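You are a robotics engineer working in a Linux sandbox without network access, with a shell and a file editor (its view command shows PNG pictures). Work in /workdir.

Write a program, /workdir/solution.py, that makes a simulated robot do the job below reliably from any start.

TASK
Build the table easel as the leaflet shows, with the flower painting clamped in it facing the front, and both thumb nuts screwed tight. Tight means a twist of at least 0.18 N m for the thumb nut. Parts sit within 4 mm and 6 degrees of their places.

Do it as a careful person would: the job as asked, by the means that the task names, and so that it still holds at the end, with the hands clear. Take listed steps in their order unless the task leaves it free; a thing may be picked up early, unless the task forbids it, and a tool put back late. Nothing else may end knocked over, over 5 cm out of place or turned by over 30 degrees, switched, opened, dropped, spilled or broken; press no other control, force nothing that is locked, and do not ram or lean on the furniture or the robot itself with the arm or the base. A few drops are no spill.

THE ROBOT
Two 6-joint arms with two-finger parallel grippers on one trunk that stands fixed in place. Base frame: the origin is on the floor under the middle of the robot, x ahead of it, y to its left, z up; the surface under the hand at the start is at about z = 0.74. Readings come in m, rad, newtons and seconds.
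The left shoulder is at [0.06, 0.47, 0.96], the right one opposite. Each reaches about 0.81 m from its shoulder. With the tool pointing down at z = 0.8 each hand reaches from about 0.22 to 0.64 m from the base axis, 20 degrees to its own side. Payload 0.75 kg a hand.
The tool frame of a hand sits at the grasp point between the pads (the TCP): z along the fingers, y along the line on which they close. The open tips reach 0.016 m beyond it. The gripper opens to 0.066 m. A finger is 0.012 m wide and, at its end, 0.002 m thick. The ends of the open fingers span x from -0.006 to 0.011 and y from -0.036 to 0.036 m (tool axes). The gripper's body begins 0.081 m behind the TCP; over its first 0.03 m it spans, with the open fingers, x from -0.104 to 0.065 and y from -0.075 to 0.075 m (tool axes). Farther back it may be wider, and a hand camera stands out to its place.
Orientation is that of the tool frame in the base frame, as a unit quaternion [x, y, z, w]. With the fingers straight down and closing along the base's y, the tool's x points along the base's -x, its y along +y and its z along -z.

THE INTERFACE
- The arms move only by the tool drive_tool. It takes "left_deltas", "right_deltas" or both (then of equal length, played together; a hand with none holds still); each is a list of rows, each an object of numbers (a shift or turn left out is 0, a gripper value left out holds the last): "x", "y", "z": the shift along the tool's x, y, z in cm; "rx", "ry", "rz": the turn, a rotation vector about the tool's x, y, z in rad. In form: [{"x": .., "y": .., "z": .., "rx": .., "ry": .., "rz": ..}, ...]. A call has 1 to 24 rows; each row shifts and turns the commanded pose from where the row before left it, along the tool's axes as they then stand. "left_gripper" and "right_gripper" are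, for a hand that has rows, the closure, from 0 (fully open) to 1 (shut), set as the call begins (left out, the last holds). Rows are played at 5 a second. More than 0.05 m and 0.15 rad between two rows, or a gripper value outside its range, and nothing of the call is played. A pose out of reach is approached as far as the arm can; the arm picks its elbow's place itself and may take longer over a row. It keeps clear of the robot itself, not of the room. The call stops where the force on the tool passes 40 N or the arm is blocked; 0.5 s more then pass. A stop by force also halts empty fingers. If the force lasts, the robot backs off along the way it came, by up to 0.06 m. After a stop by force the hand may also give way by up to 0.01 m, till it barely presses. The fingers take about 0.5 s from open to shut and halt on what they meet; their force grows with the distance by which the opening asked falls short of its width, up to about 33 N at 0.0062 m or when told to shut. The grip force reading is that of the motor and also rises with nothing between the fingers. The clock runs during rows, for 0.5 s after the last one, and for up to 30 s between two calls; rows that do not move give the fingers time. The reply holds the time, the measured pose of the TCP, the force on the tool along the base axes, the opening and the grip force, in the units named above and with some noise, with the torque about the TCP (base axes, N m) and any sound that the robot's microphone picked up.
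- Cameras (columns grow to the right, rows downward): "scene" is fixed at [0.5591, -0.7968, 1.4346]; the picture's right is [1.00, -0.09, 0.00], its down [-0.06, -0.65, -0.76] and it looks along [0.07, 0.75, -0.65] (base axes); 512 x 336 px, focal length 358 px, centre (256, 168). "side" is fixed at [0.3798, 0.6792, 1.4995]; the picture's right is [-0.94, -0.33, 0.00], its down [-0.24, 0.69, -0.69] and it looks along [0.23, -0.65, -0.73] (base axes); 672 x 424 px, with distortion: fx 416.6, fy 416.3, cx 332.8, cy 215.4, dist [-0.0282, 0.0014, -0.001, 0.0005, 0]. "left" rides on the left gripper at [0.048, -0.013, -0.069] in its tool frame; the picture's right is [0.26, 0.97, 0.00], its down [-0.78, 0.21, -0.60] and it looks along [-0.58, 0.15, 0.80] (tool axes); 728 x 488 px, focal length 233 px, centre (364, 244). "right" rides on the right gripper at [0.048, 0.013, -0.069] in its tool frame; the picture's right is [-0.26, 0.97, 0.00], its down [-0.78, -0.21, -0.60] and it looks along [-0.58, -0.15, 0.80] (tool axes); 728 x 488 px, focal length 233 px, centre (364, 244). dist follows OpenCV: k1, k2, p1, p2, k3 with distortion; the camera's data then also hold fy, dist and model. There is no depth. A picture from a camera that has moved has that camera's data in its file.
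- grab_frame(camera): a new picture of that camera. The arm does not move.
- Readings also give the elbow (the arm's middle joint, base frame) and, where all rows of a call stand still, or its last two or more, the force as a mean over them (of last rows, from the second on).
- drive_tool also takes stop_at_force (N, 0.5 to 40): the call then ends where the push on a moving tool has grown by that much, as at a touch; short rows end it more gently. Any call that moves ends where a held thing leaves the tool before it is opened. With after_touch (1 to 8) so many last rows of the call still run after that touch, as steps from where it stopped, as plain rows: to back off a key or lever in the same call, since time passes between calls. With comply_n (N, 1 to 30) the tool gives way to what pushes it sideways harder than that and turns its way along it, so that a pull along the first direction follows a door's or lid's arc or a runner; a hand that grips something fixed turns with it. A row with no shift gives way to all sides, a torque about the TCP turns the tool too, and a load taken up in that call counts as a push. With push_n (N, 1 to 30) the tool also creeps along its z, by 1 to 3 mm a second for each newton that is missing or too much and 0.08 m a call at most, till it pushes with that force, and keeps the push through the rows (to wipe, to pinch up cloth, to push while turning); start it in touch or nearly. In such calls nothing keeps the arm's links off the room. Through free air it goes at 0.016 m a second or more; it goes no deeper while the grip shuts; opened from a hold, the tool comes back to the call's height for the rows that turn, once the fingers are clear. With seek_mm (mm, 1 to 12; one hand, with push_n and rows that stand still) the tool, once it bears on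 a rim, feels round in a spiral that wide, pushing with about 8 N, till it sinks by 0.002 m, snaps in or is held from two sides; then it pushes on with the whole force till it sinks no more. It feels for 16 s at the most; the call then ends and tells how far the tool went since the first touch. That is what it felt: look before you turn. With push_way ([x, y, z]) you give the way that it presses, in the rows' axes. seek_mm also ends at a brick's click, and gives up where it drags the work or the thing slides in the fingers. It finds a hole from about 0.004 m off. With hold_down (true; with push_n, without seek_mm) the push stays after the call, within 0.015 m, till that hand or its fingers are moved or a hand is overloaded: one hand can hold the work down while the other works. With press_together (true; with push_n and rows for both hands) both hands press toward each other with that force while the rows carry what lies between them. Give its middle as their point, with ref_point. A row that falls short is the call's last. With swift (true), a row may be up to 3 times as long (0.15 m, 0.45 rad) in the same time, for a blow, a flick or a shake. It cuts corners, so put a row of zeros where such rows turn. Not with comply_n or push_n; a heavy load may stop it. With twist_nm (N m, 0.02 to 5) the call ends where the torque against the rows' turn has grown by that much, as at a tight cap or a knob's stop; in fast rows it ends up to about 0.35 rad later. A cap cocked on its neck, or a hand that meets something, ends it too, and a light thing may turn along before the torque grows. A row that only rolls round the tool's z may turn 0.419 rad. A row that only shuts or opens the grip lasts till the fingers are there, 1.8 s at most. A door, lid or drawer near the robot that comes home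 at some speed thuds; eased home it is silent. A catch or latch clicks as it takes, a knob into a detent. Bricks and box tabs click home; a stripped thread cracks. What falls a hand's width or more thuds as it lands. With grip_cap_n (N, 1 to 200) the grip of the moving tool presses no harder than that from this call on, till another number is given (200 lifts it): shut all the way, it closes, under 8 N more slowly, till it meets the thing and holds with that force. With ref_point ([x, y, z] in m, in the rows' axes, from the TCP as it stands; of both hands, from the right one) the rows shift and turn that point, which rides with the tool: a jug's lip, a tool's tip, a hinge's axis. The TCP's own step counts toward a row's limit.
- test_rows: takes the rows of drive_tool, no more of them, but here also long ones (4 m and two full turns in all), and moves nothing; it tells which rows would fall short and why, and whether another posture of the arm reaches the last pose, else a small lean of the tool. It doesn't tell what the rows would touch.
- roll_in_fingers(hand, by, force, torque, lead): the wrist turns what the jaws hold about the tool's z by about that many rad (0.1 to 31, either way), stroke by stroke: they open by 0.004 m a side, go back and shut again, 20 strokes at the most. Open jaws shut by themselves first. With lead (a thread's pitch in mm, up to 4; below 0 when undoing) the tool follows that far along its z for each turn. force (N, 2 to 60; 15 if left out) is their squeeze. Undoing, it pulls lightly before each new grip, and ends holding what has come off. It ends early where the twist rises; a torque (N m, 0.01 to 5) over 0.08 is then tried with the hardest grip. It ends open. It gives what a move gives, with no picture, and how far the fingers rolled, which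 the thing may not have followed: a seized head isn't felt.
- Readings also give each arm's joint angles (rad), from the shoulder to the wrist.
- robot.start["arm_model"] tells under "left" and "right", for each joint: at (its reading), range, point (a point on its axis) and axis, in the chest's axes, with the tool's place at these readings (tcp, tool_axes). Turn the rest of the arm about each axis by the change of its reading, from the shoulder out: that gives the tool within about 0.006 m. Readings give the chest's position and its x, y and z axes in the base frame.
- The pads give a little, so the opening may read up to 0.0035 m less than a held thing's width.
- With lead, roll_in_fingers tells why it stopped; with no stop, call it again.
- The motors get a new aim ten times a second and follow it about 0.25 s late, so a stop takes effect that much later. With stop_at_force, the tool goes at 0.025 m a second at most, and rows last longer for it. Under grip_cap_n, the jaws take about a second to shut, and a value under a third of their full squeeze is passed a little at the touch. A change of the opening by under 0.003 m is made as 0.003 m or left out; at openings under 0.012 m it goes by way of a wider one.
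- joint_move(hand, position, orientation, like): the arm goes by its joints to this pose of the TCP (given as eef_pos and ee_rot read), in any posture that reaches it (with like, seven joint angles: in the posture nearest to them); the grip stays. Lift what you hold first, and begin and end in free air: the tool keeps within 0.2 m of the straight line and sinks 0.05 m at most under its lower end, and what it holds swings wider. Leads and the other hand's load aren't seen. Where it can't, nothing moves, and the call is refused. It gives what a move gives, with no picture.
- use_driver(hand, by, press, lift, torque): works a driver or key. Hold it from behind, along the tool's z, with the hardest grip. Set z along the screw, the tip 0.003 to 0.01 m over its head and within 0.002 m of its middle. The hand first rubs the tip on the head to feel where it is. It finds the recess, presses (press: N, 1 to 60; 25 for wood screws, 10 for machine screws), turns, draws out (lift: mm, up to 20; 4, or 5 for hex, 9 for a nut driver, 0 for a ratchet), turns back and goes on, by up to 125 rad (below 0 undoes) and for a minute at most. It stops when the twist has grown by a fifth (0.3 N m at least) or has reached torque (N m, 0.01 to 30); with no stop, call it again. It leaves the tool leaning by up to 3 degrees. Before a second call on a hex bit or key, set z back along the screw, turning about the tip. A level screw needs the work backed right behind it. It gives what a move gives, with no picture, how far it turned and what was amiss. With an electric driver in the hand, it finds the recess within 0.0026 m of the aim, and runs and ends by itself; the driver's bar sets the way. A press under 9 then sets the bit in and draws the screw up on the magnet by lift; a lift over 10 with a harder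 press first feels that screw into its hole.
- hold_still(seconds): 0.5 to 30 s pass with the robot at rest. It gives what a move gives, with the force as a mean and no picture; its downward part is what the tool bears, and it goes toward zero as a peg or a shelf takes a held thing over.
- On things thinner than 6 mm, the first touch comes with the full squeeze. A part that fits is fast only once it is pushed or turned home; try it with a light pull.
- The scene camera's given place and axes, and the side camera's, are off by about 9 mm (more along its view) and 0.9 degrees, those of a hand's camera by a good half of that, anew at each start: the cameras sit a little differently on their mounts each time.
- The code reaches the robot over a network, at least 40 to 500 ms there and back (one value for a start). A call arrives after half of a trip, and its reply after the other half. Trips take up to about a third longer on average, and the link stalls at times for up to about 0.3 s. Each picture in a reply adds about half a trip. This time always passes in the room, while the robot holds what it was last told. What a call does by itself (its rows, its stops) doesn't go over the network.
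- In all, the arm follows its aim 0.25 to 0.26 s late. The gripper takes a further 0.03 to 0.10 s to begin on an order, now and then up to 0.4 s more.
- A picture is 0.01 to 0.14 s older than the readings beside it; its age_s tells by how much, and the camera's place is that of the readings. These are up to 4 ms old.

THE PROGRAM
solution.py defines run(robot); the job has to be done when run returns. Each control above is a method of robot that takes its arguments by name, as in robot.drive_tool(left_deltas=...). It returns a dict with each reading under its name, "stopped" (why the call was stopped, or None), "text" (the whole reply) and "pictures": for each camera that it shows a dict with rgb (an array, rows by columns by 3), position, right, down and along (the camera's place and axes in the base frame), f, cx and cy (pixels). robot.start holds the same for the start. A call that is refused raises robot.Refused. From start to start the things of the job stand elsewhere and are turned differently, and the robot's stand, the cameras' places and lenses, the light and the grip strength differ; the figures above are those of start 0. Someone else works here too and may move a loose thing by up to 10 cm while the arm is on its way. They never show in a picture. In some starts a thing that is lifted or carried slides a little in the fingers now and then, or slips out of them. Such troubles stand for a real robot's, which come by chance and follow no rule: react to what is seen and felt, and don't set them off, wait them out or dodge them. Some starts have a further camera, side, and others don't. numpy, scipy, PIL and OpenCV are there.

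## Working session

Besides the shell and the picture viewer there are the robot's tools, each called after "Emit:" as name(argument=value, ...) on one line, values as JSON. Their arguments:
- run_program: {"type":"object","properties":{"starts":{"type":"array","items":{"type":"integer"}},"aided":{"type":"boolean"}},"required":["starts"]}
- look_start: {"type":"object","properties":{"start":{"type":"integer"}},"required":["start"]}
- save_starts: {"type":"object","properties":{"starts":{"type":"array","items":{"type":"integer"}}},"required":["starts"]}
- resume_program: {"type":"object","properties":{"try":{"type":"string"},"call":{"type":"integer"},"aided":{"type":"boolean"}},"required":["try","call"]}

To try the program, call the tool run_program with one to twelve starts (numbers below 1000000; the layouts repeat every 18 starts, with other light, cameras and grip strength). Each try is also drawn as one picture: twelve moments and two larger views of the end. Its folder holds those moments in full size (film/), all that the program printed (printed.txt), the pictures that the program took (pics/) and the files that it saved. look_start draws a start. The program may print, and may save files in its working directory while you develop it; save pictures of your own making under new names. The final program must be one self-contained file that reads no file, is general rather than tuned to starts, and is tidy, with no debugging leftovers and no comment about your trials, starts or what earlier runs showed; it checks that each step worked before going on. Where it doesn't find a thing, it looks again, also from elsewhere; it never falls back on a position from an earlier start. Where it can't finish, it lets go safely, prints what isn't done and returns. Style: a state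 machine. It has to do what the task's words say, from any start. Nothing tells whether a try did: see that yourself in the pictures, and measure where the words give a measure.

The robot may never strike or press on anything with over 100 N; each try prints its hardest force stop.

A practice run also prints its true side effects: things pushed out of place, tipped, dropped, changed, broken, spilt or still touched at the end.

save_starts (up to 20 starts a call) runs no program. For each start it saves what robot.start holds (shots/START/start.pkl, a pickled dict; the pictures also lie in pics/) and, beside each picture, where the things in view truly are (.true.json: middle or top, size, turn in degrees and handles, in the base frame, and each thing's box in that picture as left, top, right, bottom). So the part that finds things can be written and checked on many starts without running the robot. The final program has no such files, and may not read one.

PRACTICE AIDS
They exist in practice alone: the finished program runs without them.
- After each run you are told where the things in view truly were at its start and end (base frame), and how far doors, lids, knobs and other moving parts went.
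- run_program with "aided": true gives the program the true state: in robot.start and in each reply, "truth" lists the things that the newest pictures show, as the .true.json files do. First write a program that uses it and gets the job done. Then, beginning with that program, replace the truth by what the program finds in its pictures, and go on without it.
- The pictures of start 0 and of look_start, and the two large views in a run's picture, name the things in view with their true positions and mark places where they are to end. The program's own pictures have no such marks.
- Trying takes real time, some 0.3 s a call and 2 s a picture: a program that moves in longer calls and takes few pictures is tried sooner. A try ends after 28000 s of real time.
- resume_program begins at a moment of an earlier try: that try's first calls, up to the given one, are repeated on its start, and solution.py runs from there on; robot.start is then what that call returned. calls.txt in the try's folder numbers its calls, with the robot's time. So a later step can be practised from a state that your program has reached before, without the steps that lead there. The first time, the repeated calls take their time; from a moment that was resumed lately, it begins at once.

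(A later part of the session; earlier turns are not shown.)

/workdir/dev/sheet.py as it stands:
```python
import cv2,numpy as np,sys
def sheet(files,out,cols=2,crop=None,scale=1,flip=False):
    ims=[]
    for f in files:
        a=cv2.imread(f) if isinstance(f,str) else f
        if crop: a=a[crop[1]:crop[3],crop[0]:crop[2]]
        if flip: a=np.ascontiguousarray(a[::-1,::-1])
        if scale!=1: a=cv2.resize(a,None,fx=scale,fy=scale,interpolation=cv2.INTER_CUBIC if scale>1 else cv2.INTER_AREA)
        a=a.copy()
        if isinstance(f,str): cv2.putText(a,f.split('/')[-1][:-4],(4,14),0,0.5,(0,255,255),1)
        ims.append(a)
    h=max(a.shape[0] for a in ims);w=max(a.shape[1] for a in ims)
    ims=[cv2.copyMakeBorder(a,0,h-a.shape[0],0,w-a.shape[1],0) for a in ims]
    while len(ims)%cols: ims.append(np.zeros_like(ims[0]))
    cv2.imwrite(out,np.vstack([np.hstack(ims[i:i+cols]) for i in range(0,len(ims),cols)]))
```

```bash
cd /workdir && cat src/h_look.py src/i_plan.py src/j_hands.py
```

```text
# ---------------------------------------------------------------- looking

def square(middle, half):
    return middle + half * np.array([[0, 0, 0], [1, 1, 0], [1, -1, 0], [-1, 1, 0], [-1, -1, 0]])


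class Eyes:
    """Takes the hand cameras to where they see something."""

    def __init__(self, robot):
        self.robot, self.world = robot, World()
        self.arms = self.left, self.right = [Arm(side, robot, self.world) for side in ('left', 'right')]
        self.left.other, self.right.other = self.right, self.left
        self.dice = np.random.default_rng(0)

    def vantages(self, arm, points, distance, toward, spread, cost=None, room=20 * MM, but=(), floor=0.0):
        """Joint angles from which the camera sees points past its fingers, the best first."""
        points, count, dice = np.atleast_2d(points), 4000, self.dice
        ways = unit(unit(toward) + spread * dice.normal(size=(count, 3)) * dice.random((count, 1)))
        across = unit(np.cross(ways, dice.normal(size=(count, 3))))
        spots = about(0, -dice.uniform(0.2, 0.6, count)) @ about(1, dice.normal(0, 0.12, count))
        ranges = distance * dice.uniform(0.9, 1.4, count)
        cameras = np.tile(np.eye(4), (count, 1, 1))
        cameras[:, :3, :3] = np.stack([across, np.cross(-ways, across), -ways], axis=-1) @ spots
        cameras[:, :3, 3] = points.mean(0) + ways * ranges[:, None]
        tools = cameras @ inv(arm.mount)
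        Q, margin = arm.chain.solve(tools)
        lens = arm.lens
        pixels = lens.project((points - cameras[:, None, :3, 3]) @ cameras[:, :3, :3])[0]
        fingers = cover(lens, [(b.T, s) for b in arm.gripper(inv(arm.mount))[:2] for s in b.shape.solids], 21)
        hidden = ~lens.inside(pixels, 25) | (sample(fingers.astype(np.uint8), pixels) > 0)
        costs = (1 - ways @ unit(toward)) * 3 / max(spread, 0.3) + 2 * ranges / distance + 4 * hidden.mean(1)
        costs += 0.25 * np.linalg.norm((Q - arm.q) * [1.5, 1.5, 1.5, 1, 1, 0.6], axis=1) if cost is None else cost(Q)
        order = [k for k in np.argsort(costs) if margin[k] > 0.08 and tools[k, 2, 3] > floor]
        bodies = [b for b in self.world.known() + arm.other.gripper(arm.other.T) if b not in but]
        for k in order[:400]:
            sight = points - cameras[k, :3, 3]
            free = cast(bodies, cameras[k, :3, 3], unit(sight))[0] > np.linalg.norm(sight, axis=1) - 10 * MM
            if free.mean() > 0.74 and arm.clearance(Q[k])[0] >= room:
                yield Q[k]

    def look(self, arm, *wishes, **more):
        """A view from the best vantage that has a free way to it, or None."""
        for q in islice(self.vantages(arm, *wishes, **more), 3):
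            corners = arm.route(q)
            if corners:
                arm.travel(q, corners)
                return arm.view()
        return None

    def park(self, arm):
        """Take an arm out of the other one's way, hand down and high."""
        out = unit([1, -0.25 * np.sign(arm.chain.shoulder[1]), 0])
        R = np.column_stack([-out, np.cross(out, -Z), -Z])
        q = arm.chain.solve(pose(arm.chain.shoulder + 0.33 * out + 0.08 * Z, R))[0]
        if norm(q - arm.q) > 0.1:
            arm.travel(q)

    def varied_views(self, arm, point, distance, count, earlier=(), floor=0.0):
        """Views of a point from postures as unlike each other as can be."""
        views = list(earlier)
        for _ in range(count):
            taken = np.array([v.reading for v in views] + [arm.reading])

            def sameness(Q):
                return -2.0 * np.minimum(cdist(Q * [2, 2, 2, 1, 1, 0.7], taken * [2, 2, 2, 1, 1, 0.7]).min(1), 1.6)

            toward = Z + 0.6 * unit((arm.chain.shoulder - point) * [1, 1, 0])
            view = self.look(arm, square(point, 0.08), distance, toward, 0.8, sameness, but=[self.world.base],
                             floor=floor)
            views += [view] if view else []
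        return views[len(earlier):]

    def update(self, views):
        for view in views:
            view.T = view.arm.chain.tool(view.reading + view.arm.offset) @ view.arm.mount
            view.riders, view.gain = view.arm.gripper(inv(view.arm.mount))[:2], view.arm.gain
            view.__dict__.pop('image', None)

    def sight_base(self, view, doubt):
        """The camera's pose in the base's frame, with its spread, or None."""
        base, rest = self.world.base, self.world.base.T
        hunt([view], Slack([base], doubt, view.T), [base])
        slack = Slack([base], (15, 5), view.T)
        share, points = fit([view], [base], [slack], self.world.known(), (12, 8, 6, 4, 3, 2))[base]
        seen, base.T = inv(base.T) @ view.T, rest
        return (view, seen, slack.spread) if share > 0.6 and points > 60 else None

    def calibrate(self):
        """Find the base, and from it and the fingers where the cameras and the hands truly are."""
        base, views, mounts = self.world.base, [], {}
        for arm in self.arms:
            self.park(arm)
        for middle in ([0.52, 0, TABLE_Z], [0.55, 0.15, TABLE_Z], [0.55, -0.15, TABLE_Z]):
            for arm in self.arms:
                views += self.varied_views(arm, np.array(middle), 0.32, 3, floor=TABLE_Z + 0.2)
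                self.park(arm)
                own = [v for v in views if v.arm is arm]
                arm.gain = white_balance(own)
                self.update(own)
                mounts[arm] = fit_mount(arm, own)
                arm.mount = mounts[arm][0]
            self.update(views)
            if any(search(base, [view], self.world) for view in views[::-1]):
                break
        else:
            raise Trouble('the base is nowhere in view')
        self.world.lay(base, base.middle()[:2], about(2, heading(base.T[:3, 0])))
        for doubt in ((6, 2.5), (3, 0.8), None, (2, 0.5)):
            if doubt is None:
                for arm in self.arms:
                    views += self.varied_views(arm, base.middle(), 0.24, 3, [v for v in views if v.arm is arm],
                                               floor=TABLE_Z + 0.15)
                    self.park(arm)
                continue
            sightings = [s for s in (self.sight_base(view, doubt) for view in views) if s]
            errors = calibrate(self.arms, mounts, sightings, base)
            self.update(views)
        for arm in self.arms:
            if sum(s[0].arm is arm and error < 6 for s, error in zip(sightings, errors)) < 3:
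                raise Trouble(f'the {arm.side} camera\'s views of the base do not agree')
        return views


# ---------------------------------------------------------------- planning grasps

PADS = np.array([3.65, 0, 11]) * MM  # where the finger tips bear, in the tool's frame
HOVER, LIFT, NOTCH = 6 * MM, 30 * MM, 7.5 * DEG


class Grasp:
    """A tool pose T in a part's frame, with the width that it spans and how poor a hold it gives.

    Fingers that come at a lean turn the part as they shut; seated is the tool's pose after that.
    """

    def __init__(self, seated, width, cost=0.0, lean=0.0):
        self.seated, self.width, self.cost, self.lean = seated, width, cost + abs(lean) / 2, lean
        self.T = seated @ pose(PADS) @ turn(X, lean * DEG) @ pose(-PADS)


def grasps(part, leans=(0,)):
    out = []
    for point, closing, width, cost in part.grips:
        for y in (closing, -closing):
            for angle in np.arange(0, 360, 7.5) * DEG:
                z = rot(y * angle) @ np.roll(closing, 1)
                R = np.column_stack([np.cross(y, z), y, z])
                out += [Grasp(pose(np.array(point) * MM - R @ PADS, R), width * MM, cost, lean) for lean in leans]
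    return out


def line(T, shift, step=12 * MM):
    """Poses from T to T moved by shift."""
    count = int(norm(shift) / step) + 2
    return np.array([shifted(T, shift * k) for k in np.linspace(0, 1, count)])


def awkwardness(arm, tools):
    """The cost of ways (rows of tool poses): an arm is clumsy near its limits, stretched, or with a straight wrist."""
    Q, margin = arm.chain.solve(tools)
    cost = 3 * ramp(margin, 0.08, 0) ** 2 + 2 * ramp(Q[..., 2], 1.1, 0.5) ** 2 + ramp(Q[..., 4], 0.6, 0.2) ** 2
    lowest = (tools[..., 2, :3] @ HOUSING_BALLS[:, :3].T - HOUSING_BALLS[:, 3]).min(-1) + tools[..., 2, 3]
    fair = (margin.min(-1) > 0.005) & (lowest.min(-1) > TABLE_Z) & (np.abs(np.diff(Q, axis=-2)).max((-1, -2)) < 1.2)
    return np.where(fair, cost.max(-1), np.inf)


def cramp(room):
    return np.inf if room < 1 * MM else 3 * ramp(room, 8 * MM, 1 * MM) ** 2


def way_out(arm, T, opening, ignore=(), length=35 * MM):
    """The shift that takes the open hand off T with the most room, and that room."""
    best, back = (None, -np.inf), -T[:3, 2]
    for way in (back, unit(back + Z), Z):
        Q, margin = arm.chain.solve(line(T, way * length, 7 * MM))
        if margin.min() > 0:
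            room = arm.clearance(Q, opening, ignore, load=False, other=False, enough=9 * MM).min()
            if room > best[1] + 0.5 * MM:
                best = way * length, room
            if room > 8 * MM or room < -4 * MM and way is back and arm.clearance(Q[0], opening, ignore, False, False) < 0:
                break
    return best


def gape(grasp):
    return min(grasp.width + 16 * MM, FULL_OPENING)


def ways_to(arm, part, path, holds):
    """For each grasp and each turn that leaves the part alike: the tool's way along the part's path, and its cost."""
    tools = np.array(path)[None, None] @ part.alike[None, :, None] @ np.array(holds)[:, None, None]
    return tools, awkwardness(arm, tools)


def roomiest(arm, part, grasp, tools, costs, resting):
    """The cheapest of some ways with room for the hand; each way begins where the hand is open. Cost and number."""
    best, ignore = (np.inf, None), () if resting else [part]
    opening = gape(grasp) if resting else min(grasp.width + 8 * MM, FULL_OPENING)
    for k in np.argsort(costs)[:18]:
        if costs[k] >= best[0]:
            break
        room = way_out(arm, tools[k, 0], opening, ignore)[1]
        if room > 1 * MM:
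            Q = arm.chain.solve(tools[k, 1:])[0]
            room = min(room, arm.clearance(Q, grasp.width, [part], False, False, 9 * MM).min())
        best = min(best, (costs[k] + cramp(room), k), key=lambda b: b[0])
    return best


def plan(arms, part, path, leans=(0,), extra=lambda arm, tools: 0):
    """The best arm and grasp to take a part from where it lies along a path (listed from its end), or None."""
    holds, options, best = grasps(part, leans), [], (np.inf, None)
    for arm in arms:
        picks = ways_to(arm, part, line(part.T, Z * LIFT, LIFT), [g.T for g in holds])
        places = ways_to(arm, part, path, [g.seated for g in holds])
        costs = places[1] + extra(arm, places[0])
        for k, grasp in enumerate(holds):
            options.append((grasp.cost + picks[1][k].min() + costs[k].min(), arm, grasp,
                            picks[0][k], picks[1][k], places[0][k], costs[k]))
    for bound, arm, grasp, pick_tools, pick_costs, place_tools, place_costs in sorted(options, key=lambda o: o[0]):
        if bound >= best[0]:
            break
        cost, pick = roomiest(arm, part, grasp, pick_tools, pick_costs, True)
        if cost + grasp.cost + place_costs.min() < best[0]:
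            more, place = roomiest(arm, part, grasp, place_tools, place_costs, False)
            if grasp.cost + cost + more < best[0]:
                best = grasp.cost + cost + more, (arm, grasp, pick, place)
    return best


def resting_places(world, part, dice):
    """Poses at which the part would lie level and free, on the boards or on the table between them."""
    walls = ConvexHull(world.worktop).equations
    inside = (AREA @ walls[:, :2].T + walls[:, 2]).max(-1) < 0
    eye = np.r_[world.worktop.mean(0), 30]
    rays = unit(np.c_[AREA[inside], np.full(inside.sum(), TABLE_Z)] - eye)
    heights = np.zeros(inside.shape, np.float32)
    others = [p for p in world.known() if p is not part]
    heights[inside] = np.maximum(eye[2] + rays[:, 2] * cast(others, eye, rays)[0], TABLE_Z)
    corners = apply(part.rests[0], part.shape.corners)
    foot, half = np.r_[(corners.min(0) + corners.max(0))[:2] / 2, corners[:, 2].min()], np.ptp(corners, axis=0)[:2] / 2
    places = []
    for yaw in heading(world.home[:3, 0]) + np.arange(0, 360, 7.5) * DEG:
        out = footprint(half, yaw, 8 * MM).max(-1)
        core = footprint(np.minimum(half, 0.7 * half.max() + 8 * MM), yaw, 8 * MM).max(-1)
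        top = cv2.dilate(heights, (out < 7 * MM).astype(np.uint8))
        bottom = cv2.erode(heights, (core < 4 * MM).astype(np.uint8))
        cells = np.argwhere((top - bottom < 2.5 * MM) & (np.abs(top - TABLE_Z) < 12 * MM))
        for i, j in dice.permutation(cells)[:12]:
            spot = np.r_[AREA[i, j], (top[i, j] + bottom[i, j]) / 2]
            places.append(pose(spot, about(2, yaw)) @ pose(-foot) @ part.rests[0])
    return np.array(places).reshape(-1, 4, 4)


def costs_at(places, arm, part, grasp):
    tools = places[:, None] @ part.alike @ grasp.T
    return awkwardness(arm, np.stack([tools, tools + pose(Z * LIFT) - np.eye(4)], axis=2)).min(1)


def linking_costs(places, arms, part, path, resting):
    """For each resting place, about what it costs to move the part between there and a path with one grasp."""
    holds, least = grasps(part), np.full(len(places), np.inf)
    for arm in arms:
        tools, costs = ways_to(arm, part, path, [g.T for g in holds])
        order = [k for k in np.argsort(costs.min(1)) if costs[k].min() < np.inf]
        for k in order[::len(order) // 120 + 1]:
            cost = holds[k].cost + roomiest(arm, part, holds[k], tools[k], costs[k], resting)[0]
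            if cost < np.inf:
                least = np.minimum(least, cost + costs_at(places, arm, part, holds[k]))
    return least


def sweep(arm, nut, hold):
    """The longest stroke with which a hand can turn a nut clockwise: tool poses in the nut's frame."""
    middle = heading(nut.T[:3, 3] - arm.chain.shoulder) - heading((nut.T @ hold)[:3, 2])
    stroke = np.array([turn(Z, middle - a) @ hold for a in np.arange(-16, 17) * NOTCH])
    tools = nut.T @ stroke
    Q = arm.chain.solve(tools)[0]
    good = awkwardness(arm, np.stack([tools[:-1], tools[1:]], axis=1)) < 2
    good &= np.abs(np.diff(Q, axis=0)).max(1) < 0.4
    if good.any():
        good[good] = arm.clearance(Q[1:][good], 42 * MM, [nut], False, False, 9 * MM) > 2.5 * MM
    first, last = max(np.flatnonzero(np.diff(np.r_[0, good, 0])).reshape(-1, 2), key=np.ptp, default=(0, 0))
    return stroke[first:last + 1]


def pokes():
    """Poses of a shut hand whose tip bears low on a pin's head under the ledge, in the upright's frame."""
    ahead = np.column_stack([-Z, Y, X])
    return [pose(np.array([-23, 0, 66]) * MM, about(2, yaw * DEG) @ about(1, pitch * DEG) @ ahead)
            @ pose(np.array([1.2, -1.5 * np.sign(yaw), -16]) * MM) for yaw in range(-45, 46, 9) for pitch in (2, 5, 9)]


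# ---------------------------------------------------------------- taking and placing

class Hands(Eyes):
    """Grasps parts and brings them home, with the other hand's camera as a second eye."""

    def reach(self, arm, part, grasp, sigma):
        """Bring the open hand round a part, looking on the way."""
        out = way_out(arm, part.T @ grasp.T, gape(grasp))[0]
        arm.set_jaws(gape(grasp))
        arm.travel(arm.chain.solve(shifted(part.T @ grasp.T, out))[0])
        for share, wide in ((0.5, True), (0.0, False)):
            view, before = arm.view(), part.middle()
            match = refit(part, [view], self.world, sigma, wide, exact=1) * min(1, 0.3 + filled(part, [view], self.world))
            log('reach', part.name, round(match, 2), (part.middle() - before) / MM, gap(shifted(part.T @ grasp.T, out * (1 if wide else 0.5)), arm.T) / UNITS)  # dev
            snap('reach', [view], self.world, 2, at=part.T @ grasp.T @ [*PADS, 1], half=150)  # dev
            if match < 0.4 or norm(part.middle() - before) > 12 * MM:
                raise Trouble(f'the {part.name} is no longer where it was')
            goal = shifted(part.T @ grasp.T, out * share)
            arm.slide(goal, 6 * MM)
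            arm.settle(goal, (1.5, 1.5) if share else (1.2, 0.8, 1.0, 1.5, 1.5, 1.5))
            sigma = (1.5, 1)
        log('at grasp', gap(goal, arm.T) / UNITS)  # dev

    def shut(self, arm, part, grasp, **options):
        arm.set_jaws(0, 6, **options)
        log('shut', arm.opening / MM, self.robot.last[arm.side + '_grip_force'])  # dev
        if not -5 * MM < arm.opening - grasp.width < (4 + abs(grasp.lean) / 2) * MM:
            raise Trouble(f'the fingers shut to {arm.opening / MM:.0f} mm on the {part.name}')
        arm.hold(part)

    def in_fingers(self, arm, doubt=1.0):
        """The slack of a held part: the fingers centre it between them, but it may slide and swing there."""
        pads, part = arm.T @ pose(PADS), arm.held
        spot = apply(inv(part.T), pads[:3, 3])
        if len(part.alike) > 2:
            across, middle = unit(part.T[:3, :3].T @ pads[:3, 1] * [1, 1, 0]), np.zeros(3)
        else:
            across, middle = self.grasp.seated[:3, 1], apply(self.grasp.seated, PADS)
        centred = pose(spot + across * ((middle - spot) @ across), part.T[:3, :3].T @ pads[:3, :3])
        centred[:3, :3] = rot(np.cross(centred[:3, 1], across)) @ centred[:3, :3]
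        return Slack([part], (doubt, 0.3, doubt, 1.2, 2 * doubt, 1.0), pads, pads @ inv(centred))

    def find_in_fingers(self, arm, views):
        """Fit the held part where it was, and where a wide search puts it; keep the clearly better of the two."""
        part, known, results = arm.held, self.world.known(), []
        for doubt in (1, 4):
            if doubt > 1:
                hunt(views, self.in_fingers(arm, doubt), known)
            share, points = fit(views, [part], [self.in_fingers(arm, 1)] + jitter(views, 1), known)[part]
            results.append((share - 0.12 * (doubt > 1), part.T))
            if share > 0.75:
                break
        before = arm.grip  # dev
        share, part.T = max(results, key=lambda r: r[0])
        arm.hold(part)
        log('hold', [round(float(r[0]), 2) for r in results], points, mm(pose(-PADS) @ arm.grip @ inv(before) @ pose(PADS)))  # dev
        return share

    def let_go(self, arm, part, extra=8 * MM):
        arm.hold(None)
        arm.set_jaws(min(arm.opening + extra, FULL_OPENING))
        out = way_out(arm, arm.T, arm.opening, [part])[0]
        arm.slide(shifted(arm.T, Z * 30 * MM if out is None else out), 5 * MM)

    def watch(self, arm, second=True, doubt=1.0):
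        """Fit the easel and the held part in both hands' pictures. Gives the share of each one's edges found."""
        part, world = arm.held, self.world
        views = [arm.view()] + ([arm.other.view()] if second else [])
        slacks = world.easel_slacks(doubt) + [Slack([v], (2, 0.4)) for v in views[1:]]
        slacks += [self.in_fingers(arm, doubt)] if part else []
        shares = fit(views, world.easel() + [part] * bool(part), slacks, world.known(), (7, 5, 3, 2, 2))
        if part and shares[part][0] < 0.6 and doubt > 1:
            self.find_in_fingers(arm, views)
        arm.hold(part)
        self.views = views  # dev
        return shares

    def second_eye(self, arm, point, axis):
        """Take the other hand's camera to see a point from across this hand's line of sight."""
        other = arm.other
        sight = unit((arm.T @ arm.mount)[:3, 3] - point)
        home = unit((other.chain.shoulder - point) * [1, 1, 0])
        across = unit(np.cross(axis, sight))
        across *= np.sign(across @ home)
        toward = unit(across + 0.7 * home + 0.5 * axis + 0.25 * Z)
        points = point + 4 * MM * np.array([[0, 0, 0], across, -across, axis, 3 * axis])
        return any(self.look(other, points, distance, toward, spread, but=[arm.held], floor=TABLE_Z + 0.07)
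                   for distance, spread in ((0.13, 0.6), (0.18, 0.7), (0.26, 0.8)))
```

```bash
cd /workdir && cat src/k_job.py; cat dev/main.py dev/harness.py dev/build.sh dev/last.sh
```

```text
# ---------------------------------------------------------------- the job

class Job(Hands):
    """The state machine: each state does one thing and names the next."""

    def __init__(self, robot):
        super().__init__(robot)
        world = self.world
        self.steps = [(world.uprights, 1), (world.uprights, -1), (world.pins, 1), (world.pins, -1), ([world.ledge], 0),
                      ([world.painting], 0), ([world.clamp], 0), ([world.rail], 0), (world.nuts, 1), (world.nuts, -1)]
        self.state = 'survey'

    def survey(self):
        world, views = self.world, self.calibrate()
        for arm in self.arms:
            side = np.sign(arm.chain.shoulder[1])
            spot = square(world.base.T[:3, 3] + [-0.04, 0.28 * side, 0], 0.13)
            for toward in ([-0.35, 0.45 * side, 1], [-0.35, -0.35 * side, 1], [-0.7, 0, 1]):
                views.append(self.look(arm, spot, 0.3, toward, 0.2, floor=TABLE_Z + 0.17))
            self.park(arm)
        views = [v for v in views if v]
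        for part in world.parts[1:]:
            search(part, views, world)
            if part is world.painting:
                part.T = world.boards[1].T @ IN_HOLDER
                judge(part, views, world)
            log(part.name, part.T is not None and mm(part.T))  # dev
        self.home = world.base.T
        return 'draw_base'

    def draw_base(self):
        world, base = self.world, self.world.base
        middle = apply(self.home, (BASE.low + BASE.high) / 2)
        goal = pose(R=about(2, heading(self.home[:3, 0]) + 22 * DEG))
        goal = shifted(goal, middle + 0.038 * unit([-1, np.clip((0.02 - middle[1]) * 12, -0.7, 0.7), 0]) - apply(goal, (BASE.low + BASE.high) / 2))
        path = np.array([nudged(base.T, gap(goal, base.T) * k) for k in np.linspace(0, 1, 5)])
        options = []
        for arm in self.arms:
            holds = grasps(base)
            tools, costs = ways_to(arm, base, path, [g.T for g in holds])
            options += [(costs[k, 0] + abs(g.T[2, 2] + 0.7), arm, g, tools[k], costs[k]) for k, g in enumerate(holds)]
        for cost, arm, grasp, tools, costs in sorted(options, key=lambda o: o[0]):
            if roomiest(arm, base, grasp, tools, costs, True)[1] is not None:
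                break
        log('drag', arm.side, cost, mm(grasp.T), mm(goal))  # dev
        self.reach(arm, base, grasp, (3, 1))
        self.shut(arm, base, grasp)
        for _ in range(6):
            d = gap(goal, base.T) * [1, 1, 0, 0, 0, 1]
            if norm(d[:2]) < 4 * MM and abs(d[5]) < 2 * DEG:
                break
            arm.slide(nudged(base.T, d * 0.7) @ inv(arm.grip), 4 * MM, False, base.T[:3, 3])
            log('dragged', mm(base.T))  # dev
        self.let_go(arm, base, 20 * MM)
        view = self.look(arm, square(base.middle(), 0.08), 0.22, [-0.3, 0.3 * np.sign(arm.chain.shoulder[1]), 1], 0.3, but=[base])
        share = refit(base, [view], world, (4, 4, 1, 0.3, 0.3, 2), True, exact=1)
        log('base', share, mm(base.T), (base.middle() - middle) / MM)  # dev
        self.park(arm)
        return 'choose'

    def way_in(self, part, side):
        outs = np.linspace(0, part.fit.way + HOVER + 10 * MM, int(part.fit.way / 0.02) + 3)
        return [self.world.place(part, side, out) for out in outs]

    def choose(self):
        if not self.steps:
            return None
        parts, self.side = self.steps[0]
        plans = []
        for leans in ((0,), (0, -4, 4, -8, 8, -12, 12, -16, 16)):
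            plans = [(*plan(self.arms, p, self.way_in(p, self.side), leans, self.blindness(p)), p) for p in parts if not p.built]
            cost, best, self.part = min(plans, key=lambda p: p[0])
            if cost < 5:
                break
        if best is None:
            raise Trouble(f'no arm can bring the {self.part.name} to its place')
        self.arm, self.grasp, pick, _ = best
        self.part.T = self.part.T @ self.part.alike[pick]
        log('plan', self.part.name, self.arm.side, round(cost, 1), apply(self.grasp.T, PADS) / MM, (self.part.T @ self.grasp.T)[:3, :3].T.ravel())  # dev
        return 'take'

    def mouths(self, part):
        """Where the part first meets the easel."""
        points = [(0, 0, 0)] if self.side else [(0, y * MM, 0) for y in (-SPAN, SPAN)]
        return apply(self.world.place(part, self.side, part.fit.mouth), points)

    def blindness(self, part):
        def cost(arm, tools):
            cameras = tools[:, :, -1] @ arm.mount
            local = (self.mouths(part) - cameras[..., None, :3, 3]) @ cameras[..., :3, :3]
            pixels, depth = arm.lens.project(local)
            return 1.5 * (1 - np.mean(arm.lens.inside(pixels, 20) & (depth > 0), axis=-1))
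        return cost

    def take(self):
        arm, part = self.arm, self.part
        self.park(arm.other)
        self.reach(arm, part, self.grasp, (3, 2))
        self.shut(arm, part, self.grasp, grip_cap_n=10 if self.grasp.lean else 200)
        arm.slide(shifted(arm.T, Z * 30 * MM), 4 * MM)
        if self.grasp.lean:
            arm.set_jaws(0, grip_cap_n=200)
            part.T = part.T @ self.grasp.T @ inv(self.grasp.seated)
            arm.hold(None)
            arm.hold(part)
        if len(part.alike) <= 2:
            self.find_in_fingers(arm, [arm.view()])
        return 'carry'

    def recover(self):
        arm, part = self.arm, self.part
        arm.hold(None)
        arm.set_jaws(40 * MM)
        near, part.T = part.middle() * [1, 1, 0] + Z * TABLE_Z, None
        side = np.sign(arm.chain.shoulder[1])
        views = [self.look(arm, square(near, 0.1), 0.25, toward, 0.2, floor=TABLE_Z + 0.14)
                 for toward in ([-0.35, 0.45 * side, 1], [-0.35, -0.35 * side, 1])]
        views = [v for v in views if v]
        found = search(part, views, self.world, near, 0.15)
        snap('refound', views, self.world)  # dev
        if not found:
            raise Trouble(f'the {part.name} is lost')
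        return 'choose'

    def carry(self):
        arm, part, world = self.arm, self.part, self.world
        held = Grasp(inv(arm.grip), arm.opening)
        tools, costs = ways_to(arm, part, self.way_in(part, self.side), [held.T])
        cost, k = roomiest(arm, part, held, tools[0], (costs + self.blindness(part)(arm, tools))[0], False)
        if k is None:
            raise Trouble(f'the {part.name} cannot be brought home as it lies in the fingers')
        self.twist = part.alike[k]
        log('carry', cost, k, arm.chain.solve(tools[0, k, -1])[0] / DEG)  # dev
        arm.travel(arm.chain.solve(tools[0, k, -1])[0])
        arm.claim = list(arm.chain.solve(tools[0, k, ::2])[0])
        axis = world.place(part, self.side)[:3, 2]
        mouth = min(self.mouths(part), key=lambda p: norm(p - arm.other.chain.shoulder))
        self.second = self.second_eye(arm, mouth, axis)
        arm.claim = []
        return 'align'

    def tool_for(self, out):
        return self.world.place(self.part, self.side, out) @ self.twist @ inv(self.arm.grip)

    def offset(self):
        """How far the held part is from home, in the axes of its place."""
        home = self.world.place(self.part, self.side) @ self.twist
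        out = (self.part.T[:3, 3] - home[:3, 3]) @ home[:3, 2]
        there = self.world.place(self.part, self.side, out)
        d = gap(inv(there) @ self.part.T @ inv(self.twist), np.eye(4))
        d[2] = out
        return d

    def steer(self, out, within, **more):
        return self.arm.settle(self.tool_for(out), within, self.world.place(self.part, self.side, out), **more)

    def see(self, doubt=1.0):
        mouth = self.mouths(self.part).mean(0)
        shares = self.watch(self.arm, self.second, doubt)
        log('see', self.offset() / UNITS, ' '.join('%s%d/%d' % (b.name[:2], 100 * s, n) for b, (s, n) in shares.items() if n), round(self.arm.opening / MM, 1))  # dev
        snap('see', self.views, self.world, 3, at=self.part.T[:3, 3] if self.side else mouth, half=110 if self.side else 240)  # dev
        return self.offset()

    def advance(self, step, free=False):
        """One short step along the way in. The joints stay loaded, which keeps the next step true."""
        arm, before = self.arm, self.offset()[2]
        arm.follow([arm.chain.solve(self.tool_for(before - step))[0]], False, ease=False)
        if free or before - self.offset()[2] > 0.7 * step:
            arm.lead.learn(*arm.lesson)
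        log('  in', round((before - step) / MM, 1), self.offset() / UNITS, self.arm.force)  # dev
        return self.offset()

    def align(self):
        self.see(2.0)
        for _ in range(3):
            self.steer(self.part.fit.way + HOVER, (1.5, 1.5, 2, 1, 1, 1.5))
            if norm((self.offset() - self.see(1.5))[:3]) < 0.7 * MM:
                break
        return 'enter'

    def enter(self):
        fit, d = self.part.fit, self.offset()
        for run in range(24):
            while d[2] > fit.mouth + 1.7 * MM:
                d = self.advance(np.clip((d[2] - fit.mouth) / 3, 2 * MM, 6 * MM), True)
            if norm(d[:2]) < fit.gate:
                push = 2 * MM
                for _ in range(int(fit.push / MM)):
                    before, d = d[2], self.advance(push)
                    push = min(push + 2 * MM * (before - d[2] < push / 2), fit.push)
                    if d[2] < fit.mouth - fit.depth - 0.5 * MM:
                        break
                if self.see()[2] < fit.mouth - fit.depth + 0.5 * MM:
                    return 'insert'
            self.arm.slide(self.tool_for(fit.mouth + HOVER + 2 * MM), free=False)
            d = self.see() if run % 3 == 2 else self.offset()
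        raise Trouble(f'the {self.part.name} does not enter')

    def insert(self):
        fit, d = self.part.fit, self.offset()
        push, stalls, seen = 3 * MM, 0, d[2]
        while d[2] > -1 * MM and stalls < 3:
            before, d = d[2], self.advance(min(push, d[2] + 3 * MM))
            stalls = stalls + 1 if before - d[2] < 0.4 * MM and (push >= fit.push or d[2] < 2 * MM) else 0
            push = min(push + 2 * MM, fit.push if before - d[2] < push / 2 else min(fit.push, 6 * MM))
            if seen - d[2] > 13 * fit.depth or seen > 6 * MM > d[2]:
                d = self.see()
                seen = d[2]
        self.arm.follow([self.arm.q], False)
        return 'release'

    def release(self):
        arm, part = self.arm, self.part
        self.let_go(arm, part)
        part.built, part.side, part.twist = True, self.side, self.twist
        part.T = self.world.place(part, self.side) @ self.twist
        self.steps.pop(0)
        self.see()
        for each in (arm.other, arm):
            self.park(each)
        return 'choose'
def run(robot):
    robot, job = resumed(robot)
    stop = open('/workdir/dev/stop.txt').read().split()
    if job is None: job = Job(robot)
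    else: refresh(job)
    first = True; troubles = 0
    while job.state:
        name = '%s%d' % (job.state, 10 - len(job.steps))
        if name in stop and not first: break
        log('== STATE', name); t = time.time()
        try: job.state = getattr(job, job.state)()
        except Trouble as e:
            log('TROUBLE', e); troubles += 1
            if troubles > int(stop[0]): break
            job.state = 'recover'
        first = False
        if job.state: checkpoint(job, '%s%d' % (job.state, 10 - len(job.steps)))


# ================================================================ DEV HARNESS (not part of the final program)
import pickle, time, os, sys, traceback, io
np.set_printoptions(precision=1, suppress=True, linewidth=170)
_LOG = open('log.txt', 'a') if not globals().get('OFFLINE') else sys.stdout
_ROBOT = [None]
def log(*a):
    r = _ROBOT[0]
    a = [round(float(x), 2) if isinstance(x, (float, np.floating)) else x for x in a]
    print('[%d]' % (r.count if r else 0), *a, file=_LOG, flush=True)
def mm(T): return np.r_[T[:3, 3] * 1000, rotvec(T[:3, :3]) / DEG].round(1)
class Spy:
    def __init__(s, robot, count=0):
        s.robot, s.start, s.Refused, s.count, s.last = robot, robot.start, robot.Refused, count, robot.start
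        s.out = open('replies.pkl', 'wb') if not globals().get('OFFLINE') else None
        s.store('start', {}, robot.start); _ROBOT[0] = s; s.truth = robot.start.get('truth')
    def store(s, name, kw, r):
        s.key = _key(r)
        if s.out is None: return
        r = dict(r)
        if r.get('pictures'):
            r['pictures'] = {c: dict(p, rgb=cv2.imencode('.png', p['rgb'], [cv2.IMWRITE_PNG_COMPRESSION, 1])[1]) for c, p in r['pictures'].items()}
        pickle.dump((s.count, name, kw, r), s.out); s.out.flush()
    def __getattr__(s, name):
        f = getattr(s.robot, name)
        def call(**kw):
            r = f(**kw); s.count += 1; s.store(name, kw, r)
            if 'truth' in r: s.truth = r['truth']
            if 'time_s' in r: s.last = r
            if r.get('stopped') or any('out of reach' in k for k in r): log('STOP', name, r.get('stopped') or [k for k in r if 'out of reach' in k])
            if any('sound' in k or 'hear' in k or 'microphone' in k for k in r): log('SOUND', {k: v for k, v in r.items() if 'sound' in k or 'hear' in k or 'microphone' in k})
            return r
        return call
_SHAPES = {k: v for k, v in list(globals().items()) if isinstance(v, Shape)}
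class _P(pickle.Pickler):
    def persistent_id(s, o):
        if isinstance(o, Spy): return ('robot',)
        if isinstance(o, Shape):
            for k, v in _SHAPES.items():
                if v is o: return ('shape', k)
            for k, v in FINGERS.items():
                if v is o: return ('finger', k)
        if isinstance(o, type) and globals().get(o.__name__) is o and o.__module__ == Body.__module__: return ('class', o.__name__)
class _U(pickle.Unpickler):
    def persistent_load(s, k):
        return _ROBOT[0] if k[0] == 'robot' else FINGERS[k[1]] if k[0] == 'finger' else globals()[k[1]]
def _key(r):
    return 'left_eef_pos' in r and '_'.join('%d' % round(1e4 * v) for v in [r['time_s'] / 1000, *r['left_eef_pos'], *r['right_eef_pos']])
def checkpoint(obj, name):
    if globals().get('OFFLINE'): return
    if not _ROBOT[0].key: _ROBOT[0].hold_still(seconds=0.5)
    with open('cp_%04d_%s@%s.pkl' % (_ROBOT[0].count, name, _ROBOT[0].key), 'wb') as f: _P(f).dump(obj)
def resumed(robot):
    """(spy, state or None)"""
    import glob
    if robot.start.get('time_s') == 0: return Spy(robot), None
    vec = lambda k: np.array(k.split('_'), float) * [3, 1, 1, 1, 1, 1, 1]
    found = glob.glob('/workdir/runs/*/cp_*@*.pkl')
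    d = {f: round(norm(vec(f.split('@')[1][:-4]) - vec(_key(robot.start)))) for f in found}
    f = min(found, key=lambda f: (d[f], os.path.dirname(f), os.path.getmtime(f)))
    assert d[f] < 40, ('no checkpoint for this moment', f, d[f])
    spy = Spy(robot, int(os.path.basename(f)[3:7])); log('resumed', f, d[f])
    return spy, restore(f)
def snap(name, views, world, scale=1, cols=2, at=None, half=100, **kw):
    ims = []
    for v in views:
        crop = None
        if at is not None:
            c = np.clip(v.project(at[:3])[0], half, v.size - half); crop = (c[0] - half, c[1] - half, c[0] + half, c[1] + half)
        ims.append(draw(v, world.known(), scale, crop=crop, **kw))
    if not ims: return
    h = min(i.shape[0] for i in ims)
    cv2.imwrite('%04d_%s.jpg' % (_ROBOT[0].count, name), np.hstack([i[:h] for i in ims]))
def restore(path):
    with open(path, 'rb') as f: return _U(f).load()
_view = Arm.view
def _numbered(s):
    v = _view(s); v.n = _ROBOT[0].count; return v
Arm.view = _numbered
def refresh(E):
    """new static part data into a restored world"""
    for p, n in zip(E.world.parts, World().parts):
        for k, v in n.__dict__.items():
            if k in ('grips', 'alike', 'rests', 'shape', 'material', 'fit', 'play') or k not in p.__dict__: setattr(p, k, v)
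    for a in E.arms:
        a.__dict__.setdefault('span', a.opening)
        c = Chain(_START0['arm_model'][a.side], np.zeros(3)); a.chain.low, a.chain.high = c.low, c.high
_START0 = pickle.load(open('/workdir/shots/0/start.pkl', 'rb'))
#!/bin/bash
# build.sh            -> final (lines ending in "# dev" removed)
# build.sh dev/main.py -> with harness
cd /workdir
if [ $# -gt 0 ]; then cat src/*.py dev/harness.py dev/draw.py "$@" > solution.py; else cat src/*.py | grep -v '# dev$' > solution.py; fi
python -m py_compile solution.py && wc -l solution.py
cd /workdir; d=$(ls -d runs/${1}* | tail -1); echo $d; grep -v "${2:-XXXX}" $d/log.txt | cut -c1-190 | sed 's/  */ /g'; ls $d | cut -d@ -f1 | grep cp_ | tr '\n' ' '
```

```bash
cd /workdir && cat dev/e6.py dev/e7.py dev/s9.py dev/off.py dev/dry.py; ls runs | tail -30; ls start0 start0/pics
```

```text
def tr(job, tag):
    job.see()
    T = job.robot.truth
    b = [t for t in T if t['name'] == 'easel base'][0]
    log(tag, b['centre'], b['yaw'], [(x['centre'], x['tilt']) for x in T if x['name'] == 'stop pin' and x['centre'][2] > 0.8], job.arm.force, mm(job.world.base.T))
def run(robot):
    robot, job = resumed(robot); refresh(job); W = job.world
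    arm, part = job.arm, job.part
    tr(job, 'begin'); T0 = arm.T; way = -W.place(part, job.side)[:3, 2]
    for d in (2, 4, 6, 8, 4, 0, -2, -4, -6, -8, -10):
        arm.follow([arm.chain.solve(shifted(T0, way * d * MM))[0]], False, ease=False)
        tr(job, 'aim %d got %.1f' % (d, (arm.T - T0)[:3, 3] @ way / MM))
def run(robot):
    robot, job = resumed(robot); job = Job(robot); world = job.world
    views = job.calibrate()
    for arm in job.arms:
        side = np.sign(arm.chain.shoulder[1])
        spot = square(world.base.T[:3, 3] + [-0.04, 0.28 * side, 0], 0.13)
        for toward in ([-0.35, 0.45 * side, 1], [-0.35, -0.35 * side, 1], [-0.7, 0, 1]):
            views.append(job.look(arm, spot, 0.3, toward, 0.2, floor=TABLE_Z + 0.17))
        job.park(arm)
    job.seen = [v for v in views if v]
    for v in job.seen: v.__dict__.pop('image', None)
    log(len(job.seen), mm(world.base.T), job.left.time)
    checkpoint(job, 'seen')
exec(open('/workdir/dev/off.py').read()); exec(open('/workdir/dev/ideal.py').read())
def compare(W,K):
    T=truth_of(K); out=[]
    for p in W.parts:
        c=[t for t in T if t['name']==NAMES[p.name]]
        if p.T is None: out.append(p.name[:3]+':LOST'); continue
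        if not c: out.append(p.name[:3]+':? %.2f'%p.worth); continue
        t=min(c,key=lambda t:norm(t['centre']-p.middle())); d=norm(t['centre']-p.middle())/MM
        tilt=np.degrees(np.arccos(p.T[2,2])); yaw=0
        if len(p.alike)<3 and p not in W.uprights: yaw=np.degrees(wrap((heading(p.T[:3,0])-(t['yaw']+90)*DEG)*len(p.alike)))/len(p.alike)
        bad=d>4 or abs(yaw)>3 or abs(tilt-t['tilt'])>7
        out.append('%s:%.0f'%(p.name[:3],100*p.worth)+(' [d%.0f y%.0f t%.0f/%d]'%(d,yaw,tilt,t['tilt']) if bad else ''))
    return ' '.join(out)
if __name__=='__main__':
  for K in map(int,sys.argv[1:]):
    job=load_cp(f'037_start{K}','seen'); refresh(job); W=job.world; t=time.process_time()
    W.base.worth=1
    if hasattr(job,'account'): job.account(job.seen)
    else:
        for p in W.parts[1:]: search(p,job.seen,W)
    print(K,compare(W,K),'%.0fs'%(time.process_time()-t),flush=True)
"""Offline: load src + harness; replies(run) ; replay(run, checkpoint)"""
import sys,pickle,glob,json,time,os
sys.path.insert(0,'/workdir/dev')
from sheet import sheet
from plot import plot
OFFLINE=True
for _f in sorted(glob.glob('/workdir/src/*.py'))+['/workdir/dev/harness.py','/workdir/dev/draw.py']:
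    exec(compile(open(_f).read(),_f,'exec'),globals())
def rundir(run): return sorted(glob.glob(f'/workdir/runs/*{run}'))[-1]
def replies(run):
    out={}
    with open(rundir(run)+'/replies.pkl','rb') as f:
        while True:
            try: n,name,kw,r=pickle.load(f)
            except (EOFError,pickle.UnpicklingError): return out
            out[n]=(name,kw,r)
def decode(r):
    r=dict(r)
    if r.get('pictures'): r['pictures']={c:dict(p,rgb=cv2.imdecode(p['rgb'],1)) for c,p in r['pictures'].items()}
    return r
class Done(BaseException): pass
class Fake:
    class Refused(Exception): pass
    def __init__(s,run,n=None,until=None):
        s.R=replies(run);s.n=min(s.R) if n is None else n;s.start=decode(s.R[min(s.R)][2]);s.until=until or max(s.R)
    def __getattr__(s,name):
        def call(**kw):
            s.n+=1
            if s.n>s.until: raise Done(f'end {s.n}')
            if s.R[s.n][0]!=name: raise Done(f'diverged at {s.n}: {name} vs {s.R[s.n][0]}')
            return decode(s.R[s.n][2])
        return call
def load_cp(run,name,until=None):
    p=sorted(glob.glob(rundir(run)+f'/cp_*{name}*.pkl'))[-1];n=int(os.path.basename(p)[3:7])
    Spy(Fake(run,n,until),n);return restore(p)
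def truth_of(start):
    T={}
    for f in glob.glob(f'/workdir/shots/{start%18}/pics/*.true.json'):
        for t in json.load(open(f))['things']: T[(t['name'],tuple(t['centre']))]=t
    return list(T.values())
"""dry.py experiment run cp : run an experiment against a kinematic fake (pictures are stale) to catch crashes."""
exec(open('/workdir/dev/off.py').read())
exec(compile(open(f'/workdir/dev/{sys.argv[1]}.py').read(),sys.argv[1],'exec'))
class Kin:
    class Refused(Exception): pass
    def __init__(s): s.start={'time_s':1,'left_eef_pos':[0]*3,'right_eef_pos':[0]*3}
    def attach(s,E): s.E=E; s.T={a.side:a.aim for a in E.arms}; s.o={a.side:a.opening for a in E.arms}
    def reply(s):
        r={'stopped':None,'text':'','time_s':1}
        for k,T in s.T.items():
            r.update({k+'_eef_pos':T[:3,3],k+'_ee_rot':Rotation.from_matrix(T[:3,:3]).as_quat(),k+'_opening':s.o[k],k+'_wrist_force':[0]*3,k+'_wrist_torque':[0]*3,k+'_grip_force':0})
        return r
    def hold_still(s,**kw): return s.reply()
    def drive_tool(s,**kw):
        for k in s.T:
            for r in kw.get(k+'_deltas',[]): s.T[k]=s.T[k]@pose(np.array([r['x'],r['y'],r['z']])/100,rot([r['rx'],r['ry'],r['rz']]))
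            if k+'_gripper' in kw: s.o[k]=max(0.066*(1-kw[k+'_gripper']),0.013)
        return s.reply()
    def grab_frame(s,camera):
        a=getattr(s.E,camera); C=s.T[camera]@a.given_mount
        return {'pictures':{camera:dict(rgb=np.full((488,728,3),120,np.uint8),position=C[:3,3],right=C[:3,0],down=C[:3,1],along=C[:3,2],f=a.lens.f,cx=364,cy=244)}}
def resumed(robot):
    spy=Spy(robot); E=restore(sorted(glob.glob(rundir(sys.argv[2])+f'/cp_*{sys.argv[3]}*.pkl'))[-1]); robot.attach(E); return spy,E
def snap(*a,**k): pass
run(Kin())
020_start7
021_start0
022_start0
023_start0
024_start1
024_start2
024_start4
025_start2
025_start4
026_start2
027_start2
027_start4
028_start2
029_start2
030_start2
031_start2
032_start2
033_start2
034_start2
035_start2
036_start2
037_start1
037_start11
037_start13
037_start16
037_start3
037_start4
037_start5
037_start6
037_start8
start0:
pics

start0/pics:
000_left.json
000_left.png
000_right.json
000_right.png
000_scene.json
000_scene.png
000_side.json
000_side.png
```

```bash
cd /workdir; ls dev; cat dev/e5.py 2>/dev/null; cat dev/draw.py dev/show.py dev/s10.py
```

```text
ba.py
ba1.pkl
base0.py
build.sh
cam.pkl
draw.py
dry.py
e1.py
e2.py
e3.py
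e4.py
e5.py
e6.py
e7.py
harness.py
ideal.py
kin.py
last.sh
main.py
models.py
n1.py
n2.py
n3.py
off.py
plot.py
rd.py
s1.py
s10.py
s2.py
s3.py
s4.py
s5.py
s6.py
s7.py
s8.py
s9.py
sheet.py
show.py
stop.txt
t1.py
t10.py
t11.py
t12.py
t13.py
t14.py
t15.py
t2.py
t3.py
t4.py
t5.py
t6.py
t7.py
t8.py
t9.py
tools.py
x1.py
x2.py
x3.py
x4.py
def run(robot):
    robot, job = resumed(robot); refresh(job); W = job.world
    job.steps.reverse()
    near = np.array([0.47, -0.28, TABLE_Z]); arm = job.right
    views = [job.look(arm, square(near, 0.1), 0.22, toward, 0.2, floor=TABLE_Z + 0.12) for toward in ([-0.35, -0.45, 1], [-0.35, 0.35, 1])]
    for n in W.nuts: n.T = None
    for n in W.nuts: log(search(n, views, W), n.worth, mm(n.T))
    job.part, job.side, job.arm = W.nuts[0], -1, arm; part = job.part
    job.grasp = min((g for g in grasps(part) if g.T[2, 0] < 0 and g.T[0, 2] > 0), key=lambda g: abs(np.arccos(-g.T[2, 2]) - 52 * DEG))
    tools, costs = ways_to(arm, part, line(part.T, Z * 30 * MM, 30 * MM), [job.grasp.T])
    cost, k = roomiest(arm, part, job.grasp, tools[0], costs[0], True); log(cost, k)
    part.T = part.T @ part.alike[k]
    job.take()
    frame = W.place(part, -1, 8 * MM); stroke = sweep(arm, part, frame, inv(arm.grip)); log(len(stroke))
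    job.twist = inv(frame) @ stroke[0] @ arm.grip
    arm.travel(arm.chain.solve(job.tool_for(25 * MM))[0])
    arm.claim = list(arm.chain.solve(stroke[::2])[0])
    job.second = job.second_eye(arm, frame[:3, 3], Z * 0.01 + unit(np.cross(Z, X)) * 0 + Z * 0.1); arm.claim = []
    job.align(); checkpoint(job, 'nut')
    d = job.offset()
    while d[2] > 10.5 * MM: d = job.advance(2 * MM, True)
    job.see()
    for k in range(4): job.advance(3 * MM)
    job.see(); checkpoint(job, 'on')
def draw(view,world,scale=2,only=None,outlines=None,crop=None,gamma=1):
    rgb=view.rgb if gamma==1 else (255*(view.rgb/255.)**gamma).astype(np.uint8)
    im=cv2.resize(rgb[:,:,::-1],None,fx=scale,fy=scale,interpolation=cv2.INTER_CUBIC)
    def pt(p): return tuple(np.round(((p+0.5)*scale-0.5)*16).astype(int))
    bodies=world+view.grippers()
    for b in (bodies if only is None else only):
        sh,T=b.shape,b.T
        if not len(sh.points): continue
        w=apply(T,sh.points);px,d=view.project(w);eye=view.T[:3,3]
        facing=np.einsum('nij,nj->ni',sh.normals,apply(inv(T),eye)-sh.points)>0
        k=np.flatnonzero((d>0.02)&view.inside(px,0)&np.where(sh.smooth,facing.sum(1)==1,facing.any(1)))
        k=k[cast(bodies,eye,view.rays(px[k]))[0]>np.linalg.norm(w[k]-eye,axis=1)-0.7e-3]
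        a=np.round((px[k]+0.5)*scale-0.5).astype(int); [cv2.circle(im,(int(x),int(y)),1 if scale>1 else 0,(0,255,0),-1) for x,y in a]
    for o in outlines or []:
        for p,f in zip(o.target,o.strength>0): cv2.circle(im,pt(p),16,(255,0,255) if f else (0,0,255),-1,8,4)
    if crop is not None: im=im[max(0,int(crop[1]*scale)):int(crop[3]*scale),max(0,int(crop[0]*scale)):int(crop[2]*scale)]
    return im
"""show.py run cols width n1 n2 .. : contact sheet of the snaps with those call numbers -> v/a.png"""
import sys,glob,cv2; sys.path.insert(0,'/workdir/dev')
from sheet import sheet
d=sorted(glob.glob(f'/workdir/runs/{sys.argv[1]}*'))[-1]
fs=[f for n in sys.argv[4:] for f in sorted(glob.glob(f'{d}/{int(n):04d}_*.jpg'))]
sheet(fs,'/workdir/v/a.png',int(sys.argv[2]))
a=cv2.imread('/workdir/v/a.png'); k=int(sys.argv[3])/a.shape[1]
if k<1: cv2.imwrite('/workdir/v/a.png',cv2.resize(a,None,fx=k,fy=k,interpolation=cv2.INTER_AREA))
exec(open('/workdir/dev/s9.py').read().split("if __name__")[0])
rows=[]
for K in map(int,sys.argv[1:]):
    job=load_cp(f'037_start{K}','seen'); refresh(job); W=job.world; row=[]
    for m,z in ((BOARD,8),(WHITE,116),(WHITE,126),(KNOB,17),(RED,35)):
        p=plan_view(job.seen,m,TABLE_Z+z*MM,[W.base])
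        a=cv2.cvtColor(((p+1)*127).astype(np.uint8),cv2.COLOR_GRAY2BGR)
        row.append(a[20:210,40:-40][::-1,::-1].transpose(1,0,2)[:,::-1])
    rows.append(np.hstack(row))
a=np.vstack([np.hstack(rows[i:i+2]) for i in range(0,len(rows),2)])
cv2.imwrite('v/a.png',cv2.resize(a,None,fx=0.9,fy=0.9,interpolation=cv2.INTER_AREA))
```

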